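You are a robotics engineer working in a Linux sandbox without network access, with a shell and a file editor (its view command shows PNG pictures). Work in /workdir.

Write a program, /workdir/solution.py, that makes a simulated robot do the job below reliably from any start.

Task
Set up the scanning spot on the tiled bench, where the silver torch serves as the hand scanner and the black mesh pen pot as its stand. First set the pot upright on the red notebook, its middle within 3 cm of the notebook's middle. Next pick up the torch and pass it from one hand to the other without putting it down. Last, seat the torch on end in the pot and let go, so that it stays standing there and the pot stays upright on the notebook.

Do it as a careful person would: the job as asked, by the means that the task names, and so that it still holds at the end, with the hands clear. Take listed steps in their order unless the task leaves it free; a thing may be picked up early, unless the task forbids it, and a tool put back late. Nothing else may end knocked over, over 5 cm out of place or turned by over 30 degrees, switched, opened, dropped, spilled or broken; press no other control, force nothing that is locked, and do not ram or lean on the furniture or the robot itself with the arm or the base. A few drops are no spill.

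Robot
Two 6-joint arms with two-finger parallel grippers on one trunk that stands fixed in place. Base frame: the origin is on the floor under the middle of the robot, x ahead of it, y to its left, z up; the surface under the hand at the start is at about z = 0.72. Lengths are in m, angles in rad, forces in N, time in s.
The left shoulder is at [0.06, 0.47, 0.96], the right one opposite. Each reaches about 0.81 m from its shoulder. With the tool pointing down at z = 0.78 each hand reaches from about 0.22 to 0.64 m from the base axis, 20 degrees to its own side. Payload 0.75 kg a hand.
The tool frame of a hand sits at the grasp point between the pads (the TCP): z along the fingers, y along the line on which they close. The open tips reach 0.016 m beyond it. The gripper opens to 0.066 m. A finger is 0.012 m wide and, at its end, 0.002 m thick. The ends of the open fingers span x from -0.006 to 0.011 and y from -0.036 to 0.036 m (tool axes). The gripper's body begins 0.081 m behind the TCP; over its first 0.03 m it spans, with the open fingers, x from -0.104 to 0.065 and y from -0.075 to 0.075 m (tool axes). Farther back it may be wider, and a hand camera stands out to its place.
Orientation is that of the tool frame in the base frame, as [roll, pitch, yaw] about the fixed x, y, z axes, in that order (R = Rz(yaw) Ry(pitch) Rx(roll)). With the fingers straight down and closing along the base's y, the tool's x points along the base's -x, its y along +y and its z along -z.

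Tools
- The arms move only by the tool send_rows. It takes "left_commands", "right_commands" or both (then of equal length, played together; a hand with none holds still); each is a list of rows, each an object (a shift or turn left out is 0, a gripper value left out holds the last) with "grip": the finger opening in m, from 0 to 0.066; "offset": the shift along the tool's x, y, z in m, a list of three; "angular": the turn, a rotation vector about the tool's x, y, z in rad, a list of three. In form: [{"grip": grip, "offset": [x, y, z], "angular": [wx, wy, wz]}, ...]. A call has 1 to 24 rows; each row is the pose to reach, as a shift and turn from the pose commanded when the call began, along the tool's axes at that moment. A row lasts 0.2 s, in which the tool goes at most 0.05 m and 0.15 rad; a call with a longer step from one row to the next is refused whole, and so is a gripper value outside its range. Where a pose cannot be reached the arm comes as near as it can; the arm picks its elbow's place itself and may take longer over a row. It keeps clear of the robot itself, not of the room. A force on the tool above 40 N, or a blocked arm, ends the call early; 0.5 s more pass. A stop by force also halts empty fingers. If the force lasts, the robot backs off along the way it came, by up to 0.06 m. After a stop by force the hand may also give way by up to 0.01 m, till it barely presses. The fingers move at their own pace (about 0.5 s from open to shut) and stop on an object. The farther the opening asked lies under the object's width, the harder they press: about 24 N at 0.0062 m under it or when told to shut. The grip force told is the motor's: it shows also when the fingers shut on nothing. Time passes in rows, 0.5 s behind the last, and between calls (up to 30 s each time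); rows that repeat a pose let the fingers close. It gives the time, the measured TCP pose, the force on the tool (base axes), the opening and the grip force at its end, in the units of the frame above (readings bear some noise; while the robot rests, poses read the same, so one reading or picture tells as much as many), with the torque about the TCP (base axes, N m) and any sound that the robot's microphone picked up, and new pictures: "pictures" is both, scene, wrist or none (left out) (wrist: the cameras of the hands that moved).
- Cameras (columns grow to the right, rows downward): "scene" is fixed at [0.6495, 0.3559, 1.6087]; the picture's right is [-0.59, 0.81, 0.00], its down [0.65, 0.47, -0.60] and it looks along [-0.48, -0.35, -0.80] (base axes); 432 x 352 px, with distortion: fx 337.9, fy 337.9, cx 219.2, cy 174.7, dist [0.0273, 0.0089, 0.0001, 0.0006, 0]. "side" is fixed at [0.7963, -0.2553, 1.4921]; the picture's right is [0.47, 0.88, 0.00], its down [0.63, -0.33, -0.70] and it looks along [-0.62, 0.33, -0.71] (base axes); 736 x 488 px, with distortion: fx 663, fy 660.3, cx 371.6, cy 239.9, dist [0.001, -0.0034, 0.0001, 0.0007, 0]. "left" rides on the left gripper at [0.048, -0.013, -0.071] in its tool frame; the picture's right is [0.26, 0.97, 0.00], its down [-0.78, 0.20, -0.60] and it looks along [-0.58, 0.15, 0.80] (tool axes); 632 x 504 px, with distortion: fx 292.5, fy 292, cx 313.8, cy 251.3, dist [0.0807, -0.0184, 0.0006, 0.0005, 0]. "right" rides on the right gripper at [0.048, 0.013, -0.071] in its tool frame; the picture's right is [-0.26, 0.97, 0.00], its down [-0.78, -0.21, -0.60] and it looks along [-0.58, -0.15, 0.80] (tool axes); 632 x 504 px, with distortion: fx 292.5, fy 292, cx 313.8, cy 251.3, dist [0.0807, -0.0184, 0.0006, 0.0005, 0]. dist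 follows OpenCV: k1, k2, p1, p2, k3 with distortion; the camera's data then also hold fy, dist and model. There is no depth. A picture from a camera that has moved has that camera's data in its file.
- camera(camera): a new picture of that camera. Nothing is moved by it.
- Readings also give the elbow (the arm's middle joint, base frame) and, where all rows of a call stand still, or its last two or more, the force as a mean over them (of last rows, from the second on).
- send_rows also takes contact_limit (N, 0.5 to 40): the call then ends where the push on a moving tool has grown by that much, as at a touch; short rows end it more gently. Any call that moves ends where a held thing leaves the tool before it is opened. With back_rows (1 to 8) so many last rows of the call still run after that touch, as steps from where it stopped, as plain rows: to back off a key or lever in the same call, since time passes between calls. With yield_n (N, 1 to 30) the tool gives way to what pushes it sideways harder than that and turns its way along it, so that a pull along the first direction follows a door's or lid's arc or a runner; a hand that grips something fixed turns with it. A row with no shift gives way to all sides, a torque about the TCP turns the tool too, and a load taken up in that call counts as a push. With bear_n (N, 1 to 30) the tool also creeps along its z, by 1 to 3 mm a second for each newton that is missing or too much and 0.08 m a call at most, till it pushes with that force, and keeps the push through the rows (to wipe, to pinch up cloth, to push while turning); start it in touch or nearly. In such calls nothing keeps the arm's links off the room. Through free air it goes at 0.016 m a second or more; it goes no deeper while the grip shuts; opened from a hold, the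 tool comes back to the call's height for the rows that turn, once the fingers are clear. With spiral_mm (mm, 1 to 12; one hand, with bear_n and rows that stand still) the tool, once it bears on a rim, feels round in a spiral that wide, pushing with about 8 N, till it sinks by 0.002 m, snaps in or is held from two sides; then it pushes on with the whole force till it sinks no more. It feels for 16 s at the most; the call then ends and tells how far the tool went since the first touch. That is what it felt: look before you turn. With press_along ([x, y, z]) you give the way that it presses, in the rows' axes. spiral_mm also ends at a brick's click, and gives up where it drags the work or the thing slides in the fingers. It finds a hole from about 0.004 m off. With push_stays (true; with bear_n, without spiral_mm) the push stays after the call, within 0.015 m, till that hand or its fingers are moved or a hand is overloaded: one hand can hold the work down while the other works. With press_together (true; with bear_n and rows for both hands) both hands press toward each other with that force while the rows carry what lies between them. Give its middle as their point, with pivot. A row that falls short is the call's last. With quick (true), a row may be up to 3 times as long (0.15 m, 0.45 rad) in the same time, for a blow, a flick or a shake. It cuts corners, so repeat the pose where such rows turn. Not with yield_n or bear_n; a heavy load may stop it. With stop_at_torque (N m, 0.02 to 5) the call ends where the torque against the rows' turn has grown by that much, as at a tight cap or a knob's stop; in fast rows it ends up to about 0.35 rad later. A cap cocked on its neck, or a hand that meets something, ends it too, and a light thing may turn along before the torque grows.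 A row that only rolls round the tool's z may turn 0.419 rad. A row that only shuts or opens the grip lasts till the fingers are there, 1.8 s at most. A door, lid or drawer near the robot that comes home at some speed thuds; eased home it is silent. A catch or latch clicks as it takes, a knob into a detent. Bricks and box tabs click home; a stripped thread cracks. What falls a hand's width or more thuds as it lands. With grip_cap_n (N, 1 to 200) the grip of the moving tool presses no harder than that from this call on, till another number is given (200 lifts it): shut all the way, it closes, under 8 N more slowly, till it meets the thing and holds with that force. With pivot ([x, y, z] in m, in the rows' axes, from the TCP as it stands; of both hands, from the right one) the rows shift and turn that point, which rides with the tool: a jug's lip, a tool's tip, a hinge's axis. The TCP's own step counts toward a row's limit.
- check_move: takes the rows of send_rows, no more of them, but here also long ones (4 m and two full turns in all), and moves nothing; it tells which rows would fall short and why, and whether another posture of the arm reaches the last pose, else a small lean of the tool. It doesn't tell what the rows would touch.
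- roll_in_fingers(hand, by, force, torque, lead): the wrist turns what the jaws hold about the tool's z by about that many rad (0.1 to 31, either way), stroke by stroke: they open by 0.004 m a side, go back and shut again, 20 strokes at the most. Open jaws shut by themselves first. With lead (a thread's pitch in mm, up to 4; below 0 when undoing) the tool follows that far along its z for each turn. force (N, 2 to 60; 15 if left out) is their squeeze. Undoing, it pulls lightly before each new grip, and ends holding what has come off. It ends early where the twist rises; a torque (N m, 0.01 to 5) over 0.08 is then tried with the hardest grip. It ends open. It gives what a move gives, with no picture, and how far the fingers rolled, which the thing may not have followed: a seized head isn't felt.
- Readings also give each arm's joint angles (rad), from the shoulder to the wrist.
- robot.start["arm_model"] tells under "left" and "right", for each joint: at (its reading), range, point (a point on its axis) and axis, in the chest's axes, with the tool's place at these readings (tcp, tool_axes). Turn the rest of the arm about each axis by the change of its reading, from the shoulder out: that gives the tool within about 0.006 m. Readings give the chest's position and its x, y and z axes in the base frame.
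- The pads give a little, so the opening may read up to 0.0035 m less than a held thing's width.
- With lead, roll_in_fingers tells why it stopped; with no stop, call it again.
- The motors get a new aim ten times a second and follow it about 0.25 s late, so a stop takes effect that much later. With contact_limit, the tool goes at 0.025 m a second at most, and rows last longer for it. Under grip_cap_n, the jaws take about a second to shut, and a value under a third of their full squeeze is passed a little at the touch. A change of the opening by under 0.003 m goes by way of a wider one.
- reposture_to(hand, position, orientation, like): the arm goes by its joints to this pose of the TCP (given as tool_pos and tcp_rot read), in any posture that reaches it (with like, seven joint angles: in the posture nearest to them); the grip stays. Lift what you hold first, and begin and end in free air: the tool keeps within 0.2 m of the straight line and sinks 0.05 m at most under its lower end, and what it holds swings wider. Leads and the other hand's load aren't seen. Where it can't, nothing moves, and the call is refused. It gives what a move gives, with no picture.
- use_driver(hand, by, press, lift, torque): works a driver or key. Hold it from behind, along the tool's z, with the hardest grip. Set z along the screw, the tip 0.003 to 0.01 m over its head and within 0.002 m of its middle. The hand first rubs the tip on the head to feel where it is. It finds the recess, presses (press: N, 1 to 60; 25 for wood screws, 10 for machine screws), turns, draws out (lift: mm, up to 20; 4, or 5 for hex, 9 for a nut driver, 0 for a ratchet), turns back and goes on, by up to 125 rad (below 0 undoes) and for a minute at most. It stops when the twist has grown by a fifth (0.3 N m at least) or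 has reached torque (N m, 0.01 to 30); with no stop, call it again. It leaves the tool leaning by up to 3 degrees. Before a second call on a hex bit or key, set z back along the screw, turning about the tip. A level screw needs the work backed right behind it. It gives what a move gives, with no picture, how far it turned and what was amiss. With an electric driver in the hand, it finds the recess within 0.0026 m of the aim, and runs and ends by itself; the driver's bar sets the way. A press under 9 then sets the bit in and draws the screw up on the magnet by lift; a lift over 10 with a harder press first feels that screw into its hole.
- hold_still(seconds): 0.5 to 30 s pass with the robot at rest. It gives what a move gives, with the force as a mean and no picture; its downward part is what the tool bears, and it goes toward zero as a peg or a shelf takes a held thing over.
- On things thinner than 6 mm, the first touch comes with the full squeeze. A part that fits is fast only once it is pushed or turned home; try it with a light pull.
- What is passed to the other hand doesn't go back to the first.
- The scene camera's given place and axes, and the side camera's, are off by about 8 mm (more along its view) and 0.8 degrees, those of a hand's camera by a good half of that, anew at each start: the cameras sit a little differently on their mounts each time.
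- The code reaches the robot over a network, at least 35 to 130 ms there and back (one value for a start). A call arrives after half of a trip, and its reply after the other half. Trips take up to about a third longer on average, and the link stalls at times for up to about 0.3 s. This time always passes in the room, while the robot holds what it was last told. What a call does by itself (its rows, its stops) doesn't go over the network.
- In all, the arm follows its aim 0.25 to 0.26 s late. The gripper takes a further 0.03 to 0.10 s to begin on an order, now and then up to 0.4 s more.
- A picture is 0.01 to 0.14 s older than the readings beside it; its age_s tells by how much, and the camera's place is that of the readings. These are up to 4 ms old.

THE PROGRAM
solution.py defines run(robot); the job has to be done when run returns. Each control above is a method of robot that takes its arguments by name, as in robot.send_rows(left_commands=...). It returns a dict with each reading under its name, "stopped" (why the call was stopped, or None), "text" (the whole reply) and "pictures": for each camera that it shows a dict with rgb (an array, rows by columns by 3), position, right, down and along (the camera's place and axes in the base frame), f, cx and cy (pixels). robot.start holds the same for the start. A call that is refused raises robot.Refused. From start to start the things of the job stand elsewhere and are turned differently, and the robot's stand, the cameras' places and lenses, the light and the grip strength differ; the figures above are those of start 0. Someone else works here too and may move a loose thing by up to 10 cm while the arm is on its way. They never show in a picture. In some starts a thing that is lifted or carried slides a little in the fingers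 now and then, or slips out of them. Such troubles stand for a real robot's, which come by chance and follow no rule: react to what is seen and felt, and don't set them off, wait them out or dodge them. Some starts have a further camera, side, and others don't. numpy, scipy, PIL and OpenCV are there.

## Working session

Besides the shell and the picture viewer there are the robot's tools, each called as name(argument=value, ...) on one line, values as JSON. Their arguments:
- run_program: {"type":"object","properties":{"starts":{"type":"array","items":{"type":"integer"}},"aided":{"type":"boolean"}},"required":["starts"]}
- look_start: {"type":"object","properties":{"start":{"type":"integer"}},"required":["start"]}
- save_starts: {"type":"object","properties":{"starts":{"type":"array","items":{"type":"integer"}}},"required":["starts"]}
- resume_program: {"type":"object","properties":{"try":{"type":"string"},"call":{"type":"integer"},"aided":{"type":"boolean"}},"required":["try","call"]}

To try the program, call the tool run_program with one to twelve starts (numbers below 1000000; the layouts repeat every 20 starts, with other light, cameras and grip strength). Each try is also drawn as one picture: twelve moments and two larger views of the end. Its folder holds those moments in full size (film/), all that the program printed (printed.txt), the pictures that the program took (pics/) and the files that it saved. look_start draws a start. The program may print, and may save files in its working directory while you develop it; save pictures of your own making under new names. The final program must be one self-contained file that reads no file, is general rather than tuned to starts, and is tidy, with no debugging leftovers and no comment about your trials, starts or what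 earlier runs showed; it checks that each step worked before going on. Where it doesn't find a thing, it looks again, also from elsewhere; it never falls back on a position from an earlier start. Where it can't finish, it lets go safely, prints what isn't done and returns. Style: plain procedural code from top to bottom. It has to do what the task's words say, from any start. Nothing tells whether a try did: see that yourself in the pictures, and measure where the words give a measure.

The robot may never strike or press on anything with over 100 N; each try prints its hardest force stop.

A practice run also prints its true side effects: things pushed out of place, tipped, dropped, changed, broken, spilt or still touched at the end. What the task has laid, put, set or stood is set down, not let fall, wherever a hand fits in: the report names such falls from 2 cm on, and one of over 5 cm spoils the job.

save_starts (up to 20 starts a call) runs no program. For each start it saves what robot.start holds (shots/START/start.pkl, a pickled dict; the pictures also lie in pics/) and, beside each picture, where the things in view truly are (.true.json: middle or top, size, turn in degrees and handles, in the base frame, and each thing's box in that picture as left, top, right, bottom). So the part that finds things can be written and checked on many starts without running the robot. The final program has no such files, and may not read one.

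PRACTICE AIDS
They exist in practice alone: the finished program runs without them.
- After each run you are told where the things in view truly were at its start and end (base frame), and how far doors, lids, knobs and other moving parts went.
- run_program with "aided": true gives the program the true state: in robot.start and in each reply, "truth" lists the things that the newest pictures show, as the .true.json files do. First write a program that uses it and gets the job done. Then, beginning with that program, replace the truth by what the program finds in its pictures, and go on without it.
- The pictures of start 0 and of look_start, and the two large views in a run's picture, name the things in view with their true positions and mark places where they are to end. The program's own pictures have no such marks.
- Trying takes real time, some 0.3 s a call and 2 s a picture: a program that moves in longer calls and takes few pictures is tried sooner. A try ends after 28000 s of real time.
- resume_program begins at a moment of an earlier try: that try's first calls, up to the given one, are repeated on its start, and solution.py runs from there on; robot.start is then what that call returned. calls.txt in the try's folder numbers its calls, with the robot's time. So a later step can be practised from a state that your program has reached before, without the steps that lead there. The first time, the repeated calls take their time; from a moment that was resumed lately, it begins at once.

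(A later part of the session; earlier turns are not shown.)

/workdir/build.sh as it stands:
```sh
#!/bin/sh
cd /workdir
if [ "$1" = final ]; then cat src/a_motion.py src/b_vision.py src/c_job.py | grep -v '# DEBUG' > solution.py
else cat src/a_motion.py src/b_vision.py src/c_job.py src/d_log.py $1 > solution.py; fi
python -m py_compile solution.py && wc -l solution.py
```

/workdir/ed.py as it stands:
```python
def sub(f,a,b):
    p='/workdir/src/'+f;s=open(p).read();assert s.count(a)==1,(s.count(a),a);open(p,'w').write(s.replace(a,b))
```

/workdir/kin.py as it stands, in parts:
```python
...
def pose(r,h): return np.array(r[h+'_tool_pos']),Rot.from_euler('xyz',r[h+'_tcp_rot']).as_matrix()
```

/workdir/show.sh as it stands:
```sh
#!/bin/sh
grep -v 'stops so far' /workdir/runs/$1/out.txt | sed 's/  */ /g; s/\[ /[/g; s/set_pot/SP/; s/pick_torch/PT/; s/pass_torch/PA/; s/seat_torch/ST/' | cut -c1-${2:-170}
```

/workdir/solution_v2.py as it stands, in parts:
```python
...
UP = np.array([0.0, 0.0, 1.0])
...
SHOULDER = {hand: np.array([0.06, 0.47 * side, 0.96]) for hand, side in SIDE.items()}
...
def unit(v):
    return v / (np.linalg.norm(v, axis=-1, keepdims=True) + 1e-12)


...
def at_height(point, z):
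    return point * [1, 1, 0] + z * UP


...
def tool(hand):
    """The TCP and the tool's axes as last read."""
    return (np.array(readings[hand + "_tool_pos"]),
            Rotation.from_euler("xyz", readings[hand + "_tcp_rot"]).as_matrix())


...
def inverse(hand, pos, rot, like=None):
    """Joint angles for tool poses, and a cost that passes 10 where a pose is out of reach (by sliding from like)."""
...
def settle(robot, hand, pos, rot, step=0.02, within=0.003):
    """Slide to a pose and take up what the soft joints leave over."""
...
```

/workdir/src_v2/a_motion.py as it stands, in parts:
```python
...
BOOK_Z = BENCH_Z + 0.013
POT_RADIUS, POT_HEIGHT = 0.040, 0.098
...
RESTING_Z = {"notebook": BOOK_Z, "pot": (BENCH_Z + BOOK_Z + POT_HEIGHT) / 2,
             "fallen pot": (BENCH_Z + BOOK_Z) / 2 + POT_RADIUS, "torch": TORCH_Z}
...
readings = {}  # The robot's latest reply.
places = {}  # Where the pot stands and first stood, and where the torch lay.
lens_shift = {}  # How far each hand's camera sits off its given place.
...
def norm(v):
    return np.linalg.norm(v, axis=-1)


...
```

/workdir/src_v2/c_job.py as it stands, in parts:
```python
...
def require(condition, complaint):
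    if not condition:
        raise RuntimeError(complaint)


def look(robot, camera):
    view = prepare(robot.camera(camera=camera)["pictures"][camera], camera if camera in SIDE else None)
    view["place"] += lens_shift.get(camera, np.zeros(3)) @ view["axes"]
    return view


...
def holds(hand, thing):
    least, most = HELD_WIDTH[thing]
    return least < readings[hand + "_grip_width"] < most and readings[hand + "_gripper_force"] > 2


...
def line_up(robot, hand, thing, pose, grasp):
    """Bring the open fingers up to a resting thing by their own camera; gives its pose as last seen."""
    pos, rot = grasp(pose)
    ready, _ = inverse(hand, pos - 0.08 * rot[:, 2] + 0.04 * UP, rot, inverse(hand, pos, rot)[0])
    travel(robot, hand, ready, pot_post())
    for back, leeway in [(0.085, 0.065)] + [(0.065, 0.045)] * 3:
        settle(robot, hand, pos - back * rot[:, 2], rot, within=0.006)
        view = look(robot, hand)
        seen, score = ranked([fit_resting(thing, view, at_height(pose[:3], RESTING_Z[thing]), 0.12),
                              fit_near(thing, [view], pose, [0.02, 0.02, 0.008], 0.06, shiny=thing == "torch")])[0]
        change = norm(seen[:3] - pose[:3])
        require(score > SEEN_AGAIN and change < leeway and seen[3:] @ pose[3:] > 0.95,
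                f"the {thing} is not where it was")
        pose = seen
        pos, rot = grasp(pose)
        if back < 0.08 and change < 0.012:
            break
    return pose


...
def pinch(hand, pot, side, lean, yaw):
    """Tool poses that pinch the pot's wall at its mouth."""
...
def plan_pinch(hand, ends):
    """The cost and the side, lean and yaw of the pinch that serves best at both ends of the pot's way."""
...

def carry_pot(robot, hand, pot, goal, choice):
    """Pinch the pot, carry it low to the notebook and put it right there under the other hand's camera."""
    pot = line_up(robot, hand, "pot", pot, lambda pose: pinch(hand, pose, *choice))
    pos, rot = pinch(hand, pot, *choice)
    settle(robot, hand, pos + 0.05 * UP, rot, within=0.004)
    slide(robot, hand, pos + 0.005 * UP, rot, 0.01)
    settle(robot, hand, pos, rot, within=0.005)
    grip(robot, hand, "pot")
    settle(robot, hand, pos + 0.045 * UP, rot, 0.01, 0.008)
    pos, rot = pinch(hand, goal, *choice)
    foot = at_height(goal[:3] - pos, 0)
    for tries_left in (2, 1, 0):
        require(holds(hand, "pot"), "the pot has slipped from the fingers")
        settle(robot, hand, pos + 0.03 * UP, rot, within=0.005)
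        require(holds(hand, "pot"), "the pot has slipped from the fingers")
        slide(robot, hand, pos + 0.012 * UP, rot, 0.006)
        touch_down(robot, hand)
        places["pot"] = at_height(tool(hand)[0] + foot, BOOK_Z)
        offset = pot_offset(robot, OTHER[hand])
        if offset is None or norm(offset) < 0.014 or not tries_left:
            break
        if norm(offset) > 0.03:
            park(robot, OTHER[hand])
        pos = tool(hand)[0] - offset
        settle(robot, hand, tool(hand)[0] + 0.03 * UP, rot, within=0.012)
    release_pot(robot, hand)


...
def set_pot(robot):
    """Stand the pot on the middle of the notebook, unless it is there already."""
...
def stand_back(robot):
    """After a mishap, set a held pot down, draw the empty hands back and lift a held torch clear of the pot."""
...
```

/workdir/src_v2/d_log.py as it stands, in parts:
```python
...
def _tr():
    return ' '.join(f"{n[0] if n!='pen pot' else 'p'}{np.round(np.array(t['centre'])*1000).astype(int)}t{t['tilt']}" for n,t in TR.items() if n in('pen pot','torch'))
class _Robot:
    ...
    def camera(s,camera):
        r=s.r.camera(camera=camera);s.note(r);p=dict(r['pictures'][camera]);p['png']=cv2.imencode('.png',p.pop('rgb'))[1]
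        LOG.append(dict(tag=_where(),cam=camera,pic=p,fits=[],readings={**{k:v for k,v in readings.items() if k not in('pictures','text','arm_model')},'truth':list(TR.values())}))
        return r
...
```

```bash
cd /workdir && cat > solution.py <<'EOF'
import numpy as np
def run(robot):
    r = robot.start
    print('tool', np.round(r['left_tool_pos'], 3), 'joints', np.round(r['left_joint angles'], 2), 'stopped', r.get('stopped'))
    print([l[:250] for l in r['text'].split('\n') if l and not l.startswith(('left', 'right', 'chest', 'time'))])
    for t in robot.camera(camera='side').get('truth') or []:
        if t['name'] in ('pen pot', 'notebook'):
            print(t['name'], t['centre'], 'tilt', t['tilt'])
EOF
```

```text
(no output)
```

resume_program(try="025_start112", call=28, aided=true)

```text
start 112: the program ran to its end; ended at 36 s after 1 calls; force stops 0; side effects: pen pot is still touched; picture: runs/027_start112/film.png
truly, at the start (base frame, m): pen pot middle [0.316, -0.152, 0.769], turned 89.0 degrees; notebook middle [0.415, 0.11, 0.726], turned 83.0 degrees; torch middle [0.434, 0.291, 0.742], turned 17.0 degrees; low wooden cupboard middle [1.097, -0.912, 0.95], turned -90.0 degrees; marker pen middle [0.38, 0.379, 0.729], turned 0.0 degrees
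truly, at the end (base frame, m): pen pot middle [0.348, -0.196, 0.772], turned 90.0 degrees; notebook middle [0.415, 0.11, 0.726], turned 83.0 degrees; torch middle [0.434, 0.291, 0.742], turned 17.0 degrees; low wooden cupboard middle [1.097, -0.912, 0.95], turned -90.0 degrees; striped cushion middle [0.73, -0.056, 0.75]
truly, parts that move: first lid wing of the open box turns from 90 (shut) to 0 (open) degrees: 6 at the start, 6 to 6 on the way, 6 at the end; tuck flap of the open box turns from 90 (shut) to 0 (open) degrees: 4 at the start, 4 to 4 on the way, 4 at the end; lid of the open box turns from 90 (shut) to -10 (open) degrees: -8 at the start, -8 to -8 on the way, -8 at the end; first side wall of the open box turns from 90 (shut) to 0 (open) degrees: 90 at the start, 90 to 90 on the way, 90 at the end; first back ear of the open box turns from 90 (shut) to 0 (open) degrees: 90 at the start, 90 to 90 on the way, 90 at the end
tool [ 0.372 -0.17   0.825] joints [ 1.17  1.24  0.    0.38 -0.25  0.96  0.44] stopped None
[]
pen pot [0.348, -0.196, 0.772] tilt 2
notebook [0.415, 0.11, 0.726] tilt 0
```

resume_program(try="025_start112", call=29, aided=true)

```text
start 112: the program ran to its end; ended at 40 s after 1 calls; force stops 0; side effects: pen pot is still touched; picture: runs/028_start112/film.png
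truly, at the start (base frame, m): pen pot middle [0.316, -0.152, 0.769], turned 89.0 degrees; notebook middle [0.415, 0.11, 0.726], turned 83.0 degrees; torch middle [0.434, 0.291, 0.742], turned 17.0 degrees; low wooden cupboard middle [1.097, -0.912, 0.95], turned -90.0 degrees; marker pen middle [0.38, 0.379, 0.729], turned 0.0 degrees
truly, at the end (base frame, m): pen pot middle [0.435, 0.117, 0.786], turned 114.0 degrees; notebook middle [0.419, 0.133, 0.726], turned 83.0 degrees; torch middle [0.434, 0.291, 0.742], turned 17.0 degrees; low wooden cupboard middle [1.097, -0.912, 0.95], turned -90.0 degrees; marker pen middle [0.38, 0.379, 0.729], turned 0.0 degrees; striped cushion middle [0.73, -0.056, 0.75]; first lid wing of the open box middle [0.423, 0.594, 0.819], turned to 6.0 degrees (shut 90.0, open 0.0)
truly, parts that move: first lid wing of the open box turns from 90 (shut) to 0 (open) degrees: 6 at the start, 6 to 6 on the way, 6 at the end
tool [0.445 0.15  0.844] joints [ 0.76  0.4   0.    1.92 -0.65  0.3   0.92] stopped None
[]
pen pot [0.435, 0.117, 0.786] tilt 3
notebook [0.419, 0.133, 0.726] tilt 0
```

```bash
cd /workdir && cp solution_v2.py solution.py
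```

```text
(no output)
```

```bash
cd /workdir && cat > /tmp/chg.py <<'EOF'
import glob,re,numpy as np
res={'pot':[], 'torch':[]}; lifts=[]
for f in sorted(glob.glob('runs/0[12]*_start*/out.txt')):
    L=open(f).read().split('\n'); last={}
    for i,l in enumerate(L):
        m=re.search(r'FIT #\d+ (\w+) (\S*) (pot|torch) ([\d.]+) \[([^\]]*)\] \[[^\]]*\] err \[([^\]]*)\]',l)
        if m and m[1] in('left','right'):
            e=np.array(m[6].split(),float)
            if 'find' in m[2] and float(m[4])>.3: last[m[3]]=e
            elif 'line_up' in m[2] and m[3] in last and float(m[4])>.3: res[m[3]].append((np.linalg.norm(e-last[m[3]]),f))
        if 'carry_pot>grip' in l:
            z=lambda s: float(re.search(r'rows \w \[([^\]]*)\]',s)[1].split()[2])
            zs=[z(k)-z(l) for k in L[i+1:i+4] if 'settle' in k]
            lifts.append(zs)
for k,v in res.items():
    a=np.array([x[0] for x in v]); print(k,len(a),np.percentile(a,[50,90,95,99,100]).round(0))
print(lifts)
EOF
python3 /tmp/chg.py; grep -h 'PLAN plan_pinch' runs/0[12]*/out.txt | sed 's/.*\[\([0-9.]*\), .\(left\|right\).*/\1/' | paste - - | awk '{print ($1<$2?$1:$2)}' | sort -n | awk '{a[NR]=$1} END{print NR, a[int(NR/2)], a[int(NR*.9)], a[NR-2], a[NR-1], a[NR]}'
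```

```text
pot 228 [12. 24. 30. 49. 52.]
torch 207 [ 13.  60.  99. 106. 108.]
[[29.0, 47.0, 59.0], [33.0, 46.0, 59.0], [26.0, 47.0, 63.0], [27.0, 44.0, 72.0], [28.0, 46.0, 57.0], [27.0, 42.0, 57.0], [27.0, 41.0, 70.0], [35.0, 42.0, 49.0], [23.0, 42.0, 61.0], [13.0, 43.0, 58.0], [34.0, 46.0, 61.0], [30.0, 46.0, 61.0], [21.0, 42.0, 51.0], [27.0, 41.0, 69.0], [34.0, 47.0, 60.0], [32.0, 47.0, 62.0], [34.0, 45.0, 54.0], [15.0, 48.0, 53.0], [32.0, 44.0, 58.0], [28.0, 47.0, 60.0], [20.0, 43.0, 45.0], [26.0, 46.0, 62.0], [31.0, 46.0, 61.0], [18.0, 46.0, 52.0], [27.0, 46.0, 63.0], [22.0, 47.0, 70.0], [23.0, 46.0, 66.0], [19.0, 40.0, 51.0], [28.0, 45.0, 59.0], [33.0, 47.0, 57.0], [15.0, 47.0, 51.0], [26.0, 45.0, 65.0], [28.0, 42.0, 66.0], [32.0, 45.0, 57.0], [30.0, 46.0, 61.0], [28.0, 48.0, 62.0], [35.0, 45.0, 53.0], [29.0, 44.0, 68.0], [27.0, 46.0, 63.0], [28.0, 44.0, 65.0], [], [], [35.0, 48.0, 54.0], [34.0, 47.0, 59.0], [31.0, 44.0, 56.0], [27.0, 46.0, 60.0], [26.0, 45.0, 61.0], [33.0, 46.0, 60.0], [16.0, 39.0, 47.0], [26.0, 42.0, 54.0], [18.0, 48.0, 67.0], [19.0, 46.0, 72.0], [24.0, 46.0, 50.0], [34.0, 47.0, 59.0], [33.0, 47.0, 58.0], [21.0, 44.0, 55.0], [], [], [], [], [], [], [24.0, 47.0, 62.0], [], [], [], [], [], [], [27.0, 44.0, 60.0], [], [], [], [], [], [], [26.0, 45.0, 65.0], [26.0, 51.0, 59.0], [], [], [], [], [], [], [24.0, 47.0, 65.0], [], [30.0, 48.0, 62.0], [], [23.0, 52.0, 29.0], [], [], [20.0, 46.0, 74.0], [], [33.0, 47.0, 56.0], [31.0, 45.0, 58.0]]
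138 0.217 4.454 432.453 442.382 492.743
```

```bash
cd /workdir && python3 - <<'EOF'
from ed import sub
sub('c_job.py','''    pos, rot = grasp(pose)
    ready, _ = inverse(hand, pos - 0.08 * rot[:, 2] + 0.04 * UP, rot, inverse(hand, pos, rot)[0])
''','''    planned, (pos, rot) = pose[:3], grasp(pose)
    q, strain = inverse(hand, pos, rot)
    ready, _ = inverse(hand, pos - 0.08 * rot[:, 2] + 0.04 * UP, rot, q)
''')
sub('c_job.py','''        pos, rot = grasp(pose)
        if back < 0.08''','''        pos, rot = grasp(pose)
        require(norm(pose[:3] - planned) < 0.03 or inverse(hand, pos, rot)[1] < strain + 5,
                f"the {thing} is too far off for this grasp")
        if back < 0.08''')
sub('c_job.py','''def carry_pot(robot, hand, pot, goal, choice):
''','''def lift_pot(robot, hand, rot, height):
    """Raise the pinched pot, drawing it in a little so that a stretched arm can follow."""
    pos, _ = tool(hand)
    settle(robot, hand, pos + height * UP + 0.01 * unit(at_height(SHOULDER[hand] - pos, 0)), rot, 0.01, 0.008)
    require(holds(hand, "pot"), "the pot has slipped from the fingers")
    require(tool(hand)[0][2] > pos[2] + height - 0.022, "the pot does not come up")


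def carry_pot(robot, hand, pot, goal, choice):
''')
sub('c_job.py','''    settle(robot, hand, pos + 0.045 * UP, rot, 0.01, 0.008)
    pos, rot = pinch(hand, goal, *choice)
    foot = at_height(goal[:3] - pos, 0)
    for tries_left in (2, 1, 0):
        require(holds(hand, "pot"), "the pot has slipped from the fingers")
''','''    shallow = max(tool(hand)[0][2] - pos[2], 0)
    lift_pot(robot, hand, rot, 0.045)
    pos, rot = pinch(hand, goal, *choice)
    pos, foot = pos + shallow * UP, at_height(goal[:3] - pos, 0)
    for tries_left in (2, 1, 0):
''')
sub('c_job.py','''        settle(robot, hand, tool(hand)[0] + 0.03 * UP, rot, within=0.012)
''','''        lift_pot(robot, hand, rot, 0.03)
''')
EOF
./build.sh && diff -r src src_v2
```

```text
1099 solution.py
diff -r src/c_job.py src_v2/c_job.py
105,107c105,106
<     planned, (pos, rot) = pose[:3], grasp(pose)
<     q, strain = inverse(hand, pos, rot)
<     ready, _ = inverse(hand, pos - 0.08 * rot[:, 2] + 0.04 * UP, rot, q)
---
>     pos, rot = grasp(pose)
>     ready, _ = inverse(hand, pos - 0.08 * rot[:, 2] + 0.04 * UP, rot, inverse(hand, pos, rot)[0])
119,120d117
<         require(norm(pose[:3] - planned) < 0.03 or inverse(hand, pos, rot)[1] < strain + 5,
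<                 f"the {thing} is too far off for this grasp")
182,189d178
< def lift_pot(robot, hand, rot, height):
<     """Raise the pinched pot, drawing it in a little so that a stretched arm can follow."""
<     pos, _ = tool(hand)
<     settle(robot, hand, pos + height * UP + 0.01 * unit(at_height(SHOULDER[hand] - pos, 0)), rot, 0.01, 0.008)
<     require(holds(hand, "pot"), "the pot has slipped from the fingers")
<     require(tool(hand)[0][2] > pos[2] + height - 0.022, "the pot does not come up")
< 
< 
198,199c187
<     shallow = max(tool(hand)[0][2] - pos[2], 0)
<     lift_pot(robot, hand, rot, 0.045)
---
>     settle(robot, hand, pos + 0.045 * UP, rot, 0.01, 0.008)
201c189
<     pos, foot = pos + shallow * UP, at_height(goal[:3] - pos, 0)
---
>     foot = at_height(goal[:3] - pos, 0)
202a191
>         require(holds(hand, "pot"), "the pot has slipped from the fingers")
214c203
<         lift_pot(robot, hand, rot, 0.03)
---
>         settle(robot, hand, tool(hand)[0] + 0.03 * UP, rot, within=0.012)
```

run_program(starts=[112,92,72,52,107,103], aided=true)

```text
start 112: the program ran to its end; ended at 172 s after 105 calls; force stops 0; side effects: none; picture: runs/029_start112/film.png
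truly, at the start (base frame, m): pen pot middle [0.316, -0.152, 0.769], turned 89.0 degrees; notebook middle [0.415, 0.11, 0.726], turned 83.0 degrees; torch middle [0.434, 0.291, 0.742], turned 17.0 degrees; low wooden cupboard middle [1.097, -0.912, 0.95], turned -90.0 degrees; marker pen middle [0.38, 0.379, 0.729], turned 0.0 degrees
truly, at the end (base frame, m): pen pot middle [0.415, 0.103, 0.782], turned 105.0 degrees; notebook middle [0.415, 0.11, 0.726], turned 83.0 degrees; torch middle [0.411, 0.104, 0.819], turned -62.0 degrees; low wooden cupboard middle [1.097, -0.912, 0.95], turned -90.0 degrees; marker pen middle [0.38, 0.379, 0.729], turned 0.0 degrees; first lid wing of the open box middle [0.423, 0.594, 0.819], turned to 6.0 degrees (shut 90.0, open 0.0); tuck flap of the open box middle [0.433, 0.68, 0.884], turned to 4.0 degrees (shut 90.0, open 0.0); lid of the open box middle [0.425, 0.68, 0.823], turned to -8.0 degrees (shut 90.0, open -10.0); first side wall of the open box middle [0.365, 0.608, 0.748], turned to 90.0 degrees (shut 90.0, open 0.0)
truly, parts that move: first lid wing of the open box turns from 90 (shut) to 0 (open) degrees: 6 at the start, 6 to 6 on the way, 6 at the end; tuck flap of the open box turns from 90 (shut) to 0 (open) degrees: 4 at the start, 4 to 4 on the way, 4 at the end; lid of the open box turns from 90 (shut) to -10 (open) degrees: -8 at the start, -8 to -8 on the way, -8 at the end; first side wall of the open box turns from 90 (shut) to 0 (open) degrees: 90 at the start, 90 to 90 on the way, 90 at the end; first back ear of the open box turns from 90 (shut) to 0 (open) degrees: 90 at the start, 90 to 90 on the way, 90 at the end; rim fold of the open box turns from 90 (shut) to 0 (open) degrees: 90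 at the start, 90 to 90 on the way, 90 at the end; back wall of the open box turns from 90 (shut) to 0 (open) degrees: 90 at the start, 90 to 90 on the way, 90 at the end; front wall of the open box turns from 90 (shut) to 0 (open) degrees: 90 at the start, 90 to 90 on the way, 90 at the end
Done.

start 92: the program ran to its end; ended at 231 s after 139 calls; force stops 0; side effects: none; picture: runs/029_start92/film.png
truly, at the start (base frame, m): pen pot middle [0.316, -0.152, 0.769], turned 89.0 degrees; notebook middle [0.415, 0.11, 0.726], turned 83.0 degrees; torch middle [0.434, 0.291, 0.742], turned 17.0 degrees; low wooden cupboard middle [1.097, -0.912, 0.95], turned -90.0 degrees; marker pen middle [0.38, 0.379, 0.729], turned 0.0 degrees
truly, at the end (base frame, m): pen pot middle [0.419, 0.107, 0.782], turned 128.0 degrees; notebook middle [0.415, 0.11, 0.726], turned 83.0 degrees; torch middle [0.421, 0.114, 0.819], turned -70.0 degrees; low wooden cupboard middle [1.097, -0.912, 0.95], turned -90.0 degrees; marker pen middle [0.38, 0.379, 0.729], turned 0.0 degrees; first lid wing of the open box middle [0.423, 0.594, 0.819], turned to 6.0 degrees (shut 90.0, open 0.0); tuck flap of the open box middle [0.433, 0.68, 0.884], turned to 4.0 degrees (shut 90.0, open 0.0); lid of the open box middle [0.425, 0.68, 0.823], turned to -8.0 degrees (shut 90.0, open -10.0); first side wall of the open box middle [0.365, 0.608, 0.748], turned to 90.0 degrees (shut 90.0, open 0.0)
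truly, parts that move: first lid wing of the open box turns from 90 (shut) to 0 (open) degrees: 6 at the start, 6 to 6 on the way, 6 at the end; tuck flap of the open box turns from 90 (shut) to 0 (open) degrees: 4 at the start, 4 to 4 on the way, 4 at the end; lid of the open box turns from 90 (shut) to -10 (open) degrees: -8 at the start, -8 to -8 on the way, -8 at the end; first side wall of the open box turns from 90 (shut) to 0 (open) degrees: 90 at the start, 90 to 90 on the way, 90 at the end; rim fold of the open box turns from 90 (shut) to 0 (open) degrees: 90 at the start, 90 to 90 on the way, 90 at the end; locking flap of the open box turns from 90 (shut) to 0 (open) degrees: 90 at the start, 90 to 90 on the way, 90 at the end; front wall of the open box turns from 90 (shut) to 0 (open) degrees: 90 at the start, 90 to 90 on the way, 90 at the end; back wall of the open box turns from 90 (shut) to 0 (open) degrees: 90 at the start, 90 to 90 on the way, 90 at the end
Trying again: the torch is not where it was.
Done.

start 72: the program ran to its end; ended at 194 s after 117 calls; force stops 0; side effects: none; picture: runs/029_start72/film.png
truly, at the start (base frame, m): pen pot middle [0.316, -0.152, 0.769], turned 89.0 degrees; notebook middle [0.415, 0.11, 0.726], turned 83.0 degrees; torch middle [0.434, 0.291, 0.742], turned 17.0 degrees; low wooden cupboard middle [1.097, -0.912, 0.95], turned -90.0 degrees; marker pen middle [0.38, 0.379, 0.729], turned 0.0 degrees
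truly, at the end (base frame, m): pen pot middle [0.42, 0.111, 0.782], turned 105.0 degrees; notebook middle [0.415, 0.11, 0.726], turned 83.0 degrees; torch middle [0.416, 0.116, 0.819], turned -60.0 degrees; low wooden cupboard middle [1.097, -0.912, 0.95], turned -90.0 degrees; marker pen middle [0.38, 0.379, 0.729], turned 0.0 degrees
truly, parts that move: first lid wing of the open box turns from 90 (shut) to 0 (open) degrees: 6 at the start, 6 to 6 on the way, 6 at the end; first side wall of the open box turns from 90 (shut) to 0 (open) degrees: 90 at the start, 90 to 90 on the way, 90 at the end
Done.

start 52: the program ran to its end; ended at 182 s after 107 calls; force stops 0; side effects: none; picture: runs/029_start52/film.png
truly, at the start (base frame, m): pen pot middle [0.316, -0.152, 0.769], turned 89.0 degrees; notebook middle [0.415, 0.11, 0.726], turned 83.0 degrees; torch middle [0.434, 0.291, 0.742], turned 17.0 degrees; low wooden cupboard middle [1.097, -0.912, 0.95], turned -90.0 degrees; marker pen middle [0.38, 0.379, 0.729], turned 0.0 degrees
truly, at the end (base frame, m): pen pot middle [0.414, 0.107, 0.782], turned 118.0 degrees; notebook middle [0.415, 0.11, 0.726], turned 83.0 degrees; torch middle [0.414, 0.11, 0.819], turned -86.0 degrees; low wooden cupboard middle [1.097, -0.912, 0.95], turned -90.0 degrees; marker pen middle [0.38, 0.379, 0.729], turned 0.0 degrees; first lid wing of the open box middle [0.423, 0.594, 0.819], turned to 6.0 degrees (shut 90.0, open 0.0); tuck flap of the open box middle [0.433, 0.68, 0.884], turned to 4.0 degrees (shut 90.0, open 0.0); lid of the open box middle [0.425, 0.68, 0.823], turned to -8.0 degrees (shut 90.0, open -10.0); first side wall of the open box middle [0.365, 0.608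, 0.748], turned to 90.0 degrees (shut 90.0, open 0.0)
truly, parts that move: first lid wing of the open box turns from 90 (shut) to 0 (open) degrees: 6 at the start, 6 to 6 on the way, 6 at the end; tuck flap of the open box turns from 90 (shut) to 0 (open) degrees: 4 at the start, 4 to 4 on the way, 4 at the end; lid of the open box turns from 90 (shut) to -10 (open) degrees: -8 at the start, -8 to -8 on the way, -8 at the end; first side wall of the open box turns from 90 (shut) to 0 (open) degrees: 90 at the start, 90 to 90 on the way, 90 at the end; first back ear of the open box turns from 90 (shut) to 0 (open) degrees: 90 at the start, 90 to 90 on the way, 90 at the end; rim fold of the open box turns from 90 (shut) to 0 (open) degrees: 90 at the start, 90 to 90 on the way, 90 at the end; locking flap of the open box turns from 90 (shut) to 0 (open) degrees: 90 at the start, 90 to 90 on the way, 90 at the end; back wall of the open box turns from 90 (shut) to 0 (open) degrees: 90 at the start, 90 to 90 on the way, 90 at the end
Done.

start 107: the program ran to its end; ended at 174 s after 109 calls; force stops 0; side effects: none; picture: runs/029_start107/film.png
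truly, at the start (base frame, m): pen pot middle [0.424, -0.123, 0.769], turned -58.0 degrees; notebook middle [0.47, 0.059, 0.726], turned -99.0 degrees; torch middle [0.441, 0.236, 0.742], turned 33.0 degrees; low wooden cupboard middle [1.197, -0.912, 0.95], turned -90.0 degrees; marker pen middle [0.48, 0.386, 0.729], turned 0.0 degrees
truly, at the end (base frame, m): pen pot middle [0.461, 0.063, 0.782], turned -36.0 degrees; notebook middle [0.47, 0.059, 0.726], turned -99.0 degrees; torch middle [0.46, 0.067, 0.819], turned -92.0 degrees; low wooden cupboard middle [1.197, -0.912, 0.95], turned -90.0 degrees; marker pen middle [0.48, 0.386, 0.729], turned 0.0 degrees
truly, parts that move: first lid wing of the open box turns from 90 (shut) to 0 (open) degrees: 6 at the start, 6 to 6 on the way, 6 at the end; tuck flap of the open box turns from 90 (shut) to 0 (open) degrees: 4 at the start, 4 to 4 on the way, 4 at the end; first side wall of the open box turns from 90 (shut) to 0 (open) degrees: 90 at the start, 90 to 90 on the way, 90 at the end; lid of the open box turns from 90 (shut) to -10 (open) degrees: -8 at the start, -8 to -8 on the way, -8 at the end; front wall of the open box turns from 90 (shut) to 0 (open) degrees: 90 at the start, 90 to 90 on the way, 90 at the end; back wall of the open box turns from 90 (shut) to 0 (open) degrees: 90 at the start, 90 to 90 on the way, 90 at the end
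Done.

start 103: the program ran to its end; ended at 154 s after 97 calls; force stops 0; side effects: none; picture: runs/029_start103/film.png
truly, at the start (base frame, m): pen pot middle [0.323, -0.211, 0.769], turned 63.0 degrees; notebook middle [0.447, 0.014, 0.726], turned 46.0 degrees; torch middle [0.562, 0.148, 0.742], turned 123.0 degrees; low wooden cupboard middle [0.202, -1.208, 0.95], turned -135.0 degrees
truly, at the end (base frame, m): pen pot middle [0.448, 0.023, 0.782], turned 78.0 degrees; notebook middle [0.447, 0.014, 0.726], turned 46.0 degrees; torch middle [0.445, 0.029, 0.819], turned -94.0 degrees; low wooden cupboard middle [0.202, -1.208, 0.95], turned -135.0 degrees; striped cushion middle [0.547, -0.344, 0.75]; marker pen middle [0.606, 0.21, 0.729], turned -45.0 degrees
truly, parts that move: first side wall of the open box turns from 90 (shut) to 0 (open) degrees: 90 at the start, 90 to 90 on the way, 90 at the end; rim fold of the open box turns from 90 (shut) to 0 (open) degrees: 90 at the start, 90 to 90 on the way, 90 at the end; first lid wing of the open box turns from 90 (shut) to 0 (open) degrees: 6 at the start, 6 to 6 on the way, 6 at the end; first front ear of the open box turns from 90 (shut) to 0 (open) degrees: 90 at the start, 90 to 90 on the way, 90 at the end; first back ear of the open box turns from 90 (shut) to 0 (open) degrees: 90 at the start, 90 to 90 on the way, 90 at the end; lid of the open box turns from 90 (shut) to -10 (open) degrees: -8 at the start, -8 to -8 on the way, -8 at the end; locking flap of the open box turns from 90 (shut) to 0 (open) degrees: 90 at the start, 90 to 90 on the way, 90 at the end; front wall of the open box turns from 90 (shut) to 0 (open) degrees: 90 at the start, 90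 to 90 on the way, 90 at the end
Done.
```

```bash
cd /workdir && cat > x_edge.py <<'EOF'


_plain = _run
def _run(robot):
    readings.update(robot.start)
    lens_shift.update(left=np.array([0.008, 0.002, -0.01]), right=np.array([-0.003, 0.004, 0.012]))
    pot = np.r_[0.319, -0.157, RESTING_Z['pot'], UP]
    goal = np.r_[0.423, 0.119, BOOK_Z + POT_HEIGHT / 2, UP]
    places['pot'] = places['pot at first'] = at_height(pot[:3], BOOK_Z)
    robot.start = dict(robot.start, pictures=dict.fromkeys(['scene', 'side']))
    try:
        if holds('left', 'pot'):
            lift_pot(robot, 'left', tool('left')[1], 0.045)
            look(robot, 'side')
            print('Lifted', _tr())
        else:
            carry_pot(robot, 'left', pot, goal, plan_pinch('left', (pot, goal))[2])
    except RuntimeError as e:
        print('Mishap', e)
        stand_back(robot)
        set_pot(robot)
EOF
./build.sh x_edge.py
```

```text
1120 solution.py
```

resume_program(try="025_start112", call=15, aided=true)

```text
start 112: the program ran to its end; ended at 107 s after 51 calls; force stops 0; side effects: none; picture: runs/030_start112/film.png
truly, at the start (base frame, m): pen pot middle [0.316, -0.152, 0.769], turned 89.0 degrees; notebook middle [0.415, 0.11, 0.726], turned 83.0 degrees; torch middle [0.434, 0.291, 0.742], turned 17.0 degrees; low wooden cupboard middle [1.097, -0.912, 0.95], turned -90.0 degrees; marker pen middle [0.38, 0.379, 0.729], turned 0.0 degrees
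truly, at the end (base frame, m): pen pot middle [0.397, 0.112, 0.782], turned 146.0 degrees; notebook middle [0.415, 0.11, 0.726], turned 83.0 degrees; torch middle [0.434, 0.291, 0.742], turned 17.0 degrees; low wooden cupboard middle [1.097, -0.912, 0.95], turned -90.0 degrees; marker pen middle [0.38, 0.379, 0.729], turned 0.0 degrees; first lid wing of the open box middle [0.423, 0.594, 0.819], turned to 6.0 degrees (shut 90.0, open 0.0)
truly, parts that move: first lid wing of the open box turns from 90 (shut) to 0 (open) degrees: 6 at the start, 6 to 6 on the way, 6 at the end; tuck flap of the open box turns from 90 (shut) to 0 (open) degrees: 4 at the start, 4 to 4 on the way, 4 at the end; lid of the open box turns from 90 (shut) to -10 (open) degrees: -8 at the start, -8 to -8 on the way, -8 at the end; first side wall of the open box turns from 90 (shut) to 0 (open) degrees: 90 at the start, 90 to 90 on the way, 90 at the end; first back ear of the open box turns from 90 (shut) to 0 (open) degrees: 90 at the start, 90 to 90 on the way, 90 at the end
Mishap the pot is too far off for this grasp
```

resume_program(try="025_start112", call=25, aided=true)

```text
start 112: the program ran to its end; ended at 37 s after 3 calls; force stops 0; side effects: pen pot is still touched; picture: runs/031_start112/film.png
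truly, at the start (base frame, m): pen pot middle [0.316, -0.152, 0.769], turned 89.0 degrees; notebook middle [0.415, 0.11, 0.726], turned 83.0 degrees; torch middle [0.434, 0.291, 0.742], turned 17.0 degrees; low wooden cupboard middle [1.097, -0.912, 0.95], turned -90.0 degrees; marker pen middle [0.38, 0.379, 0.729], turned 0.0 degrees
truly, at the end (base frame, m): pen pot middle [0.345, -0.189, 0.808], turned 90.0 degrees; notebook middle [0.415, 0.11, 0.726], turned 83.0 degrees; torch middle [0.434, 0.291, 0.742], turned 17.0 degrees; low wooden cupboard middle [1.097, -0.912, 0.95], turned -90.0 degrees; striped cushion middle [0.73, -0.056, 0.75]
Lifted p[ 345 -189  808]t3 t[434 291 742]t0
```

```bash
cd /workdir && ./build.sh final; for r in $(ls runs | tail -2); do echo == $r; ./show.sh $r 150 | grep -v FIT | head -32; done
```

```text
1049 solution.py
== 030_start112
 PLAN plan_pinch [4.296, 'left', [1.0, 0.611, 0.349]]
 21.7 carry_pot>line_up>travel repo l [319 -100 891] g65.9 F[-4 8 -6] p[348 -202 769]t0 t[434 291 742]t0 
 22.6 carry_pot>line_up>settle rows l [322 -106 890] g65.9 F[4 -15 1] p[348 -202 769]t0 t[434 291 742]t0 
 23.6 carry_pot>line_up>settle rows l [321 -100 880] g65.9 F[7 -17 -1] p[348 -202 769]t0 t[434 291 742]t0 
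Mishap the pot is too far off for this grasp
 27.1 withdraw rows l [293 -71 949] g65.9 F[7 -20 -2] p[348 -202 769]t0 t[434 291 742]t0 
 30.5 SP>find>look_at>travel repo l [383 150 975] g65.9 F[11 -12 1] p[348 -202 769]t0 t[434 291 742]t0 
 41.7 SP>find>park>travel repo l [406 341 1093] g65.9 F[10 -4 2] p[348 -202 769]t0 t[434 291 742]t0 
 43.4 SP>find>look_at>travel repo r [310 -286 1026] g66.4 F[12 7 5] p[348 -202 769]t0 t[434 291 742]t0 
 PLAN plan_pinch [33.623, 'left', [-1.0, 0.785, -0.349]]
 PLAN plan_pinch [5.266, 'right', [1.0, 0.698, 0.349]]
 48.7 SP>carry_pot>line_up>travel repo r [299 -225 916] g66.4 F[2 1 3] p[348 -202 769]t0 t[434 291 742]t0 
 49.8 SP>carry_pot>line_up>settle rows r [297 -227 880] g66.4 F[0 1 5] p[348 -202 769]t0 t[434 291 742]t0 
 52.9 SP>carry_pot>line_up>settle rows r [294 -215 851] g66.4 F[-5 -6 4] p[348 -202 769]t0 t[434 291 742]t0 
 53.9 SP>carry_pot>line_up>settle rows r [292 -210 852] g66.4 F[-5 -6 2] p[348 -202 769]t0 t[434 291 742]t0 
 56.9 SP>carry_pot>settle rows r [316 -171 862] g66.4 F[-8 -9 2] p[348 -202 769]t0 t[434 291 742]t0 
 57.9 SP>carry_pot>settle rows r [318 -169 861] g66.4 F[1 1 4] p[348 -202 769]t0 t[434 291 742]t0 
 58.8 SP>carry_pot>settle rows r [312 -171 856] g66.4 F[2 1 0] p[348 -202 769]t0 t[434 291 742]t0 
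 60.6 SP>carry_pot rows r [312 -172 812] g66.4 F[1 2 5] p[348 -202 769]t0 t[434 291 742]t0 
 61.6 SP>carry_pot>settle rows r [314 -171 808] g66.4 F[2 3 6] p[348 -202 769]t0 t[434 291 742]t0 
 63.1 SP>carry_pot>grip rows r [314 -171 808] g6.1 F[1 2 7] p[347 -197 770]t2 t[434 291 742]t0 
 65.0 SP>carry_pot>settle rows r [304 -183 838] g3.9 F[6 6 -8] p[344 -195 794]t15 t[434 291 742]t0 
 66.2 SP>carry_pot>settle rows r [306 -180 850] g3.3 F[7 3 -6] p[346 -189 805]t19 t[434 291 742]t0 
 70.4 SP>carry_pot>settle rows r [387 137 864] g3.3 F[-15 -25 1] p[427 140 821]t20 t[434 291 742]t0 
 71.3 SP>carry_pot>settle rows r [387 136 852] g3.3 F[-16 -25 2] p[427 140 808]t19 t[434 291 742]t0 
 72.9 SP>carry_pot rows r [387 138 836] g3.3 F[-7 -10 4] p[427 141 792]t19 t[434 291 742]t0 
 75.0 SP>carry_pot>touch_down rows r [388 141 835] g3.3 F[-4 -6 6] p[428 143 792]t19 t[434 291 742]t0 
 76.9 SP>carry_pot>pot_offset>look_at>travel repo l [316 248 990] g65.9 F[9 -7 3] p[428 144 792]t19 t[434 291 742]t0 
 PLAN pot_offset [0.026 0.036 -0. ]
 80.1 SP>carry_pot>park>travel repo l [401 344 1099] g65.9 F[-11 3 -8] p[428 144 792]t19 t[434 291 742]t0 
 81.7 SP>carry_pot>settle rows r [382 128 833] g3.3 F[12 19 -6] p[423 129 791]t16 t[434 291 742]t0 
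 83.2 SP>carry_pot>settle rows r [380 129 851] g3.1 F[0 -1 -10] p[420 130 807]t17 t[434 291 742]t0 
== 031_start112
 35.4 settle rows l [367 -160 849] g2.6 F[14 -33 -5] p[343 -187 790]t3 t[434 291 742]t0 
 36.6 settle rows l [368 -162 867] g2.4 F[9 -24 -5] p[345 -189 808]t3 t[434 291 742]t0 
Lifted p[345 -189 808]t3 t[434 291 742]t0
```

```bash
cd /workdir && ./build.sh final && cp solution.py solution_v3.py && rm -rf src_v3 && cp -r src src_v3 && grep -nE 'DEBUG|open\(|pickle|truth' solution.py; awk 'length>120{print FILENAME": "FNR" "length}' solution.py; grep -n 'print(' solution.py
```

```text
1049 solution.py
1042:            print(f"Trying again: {mishap}.")
1049:    print("Not done: " + "; ".join(undone) + "." if undone else "Done.")
```

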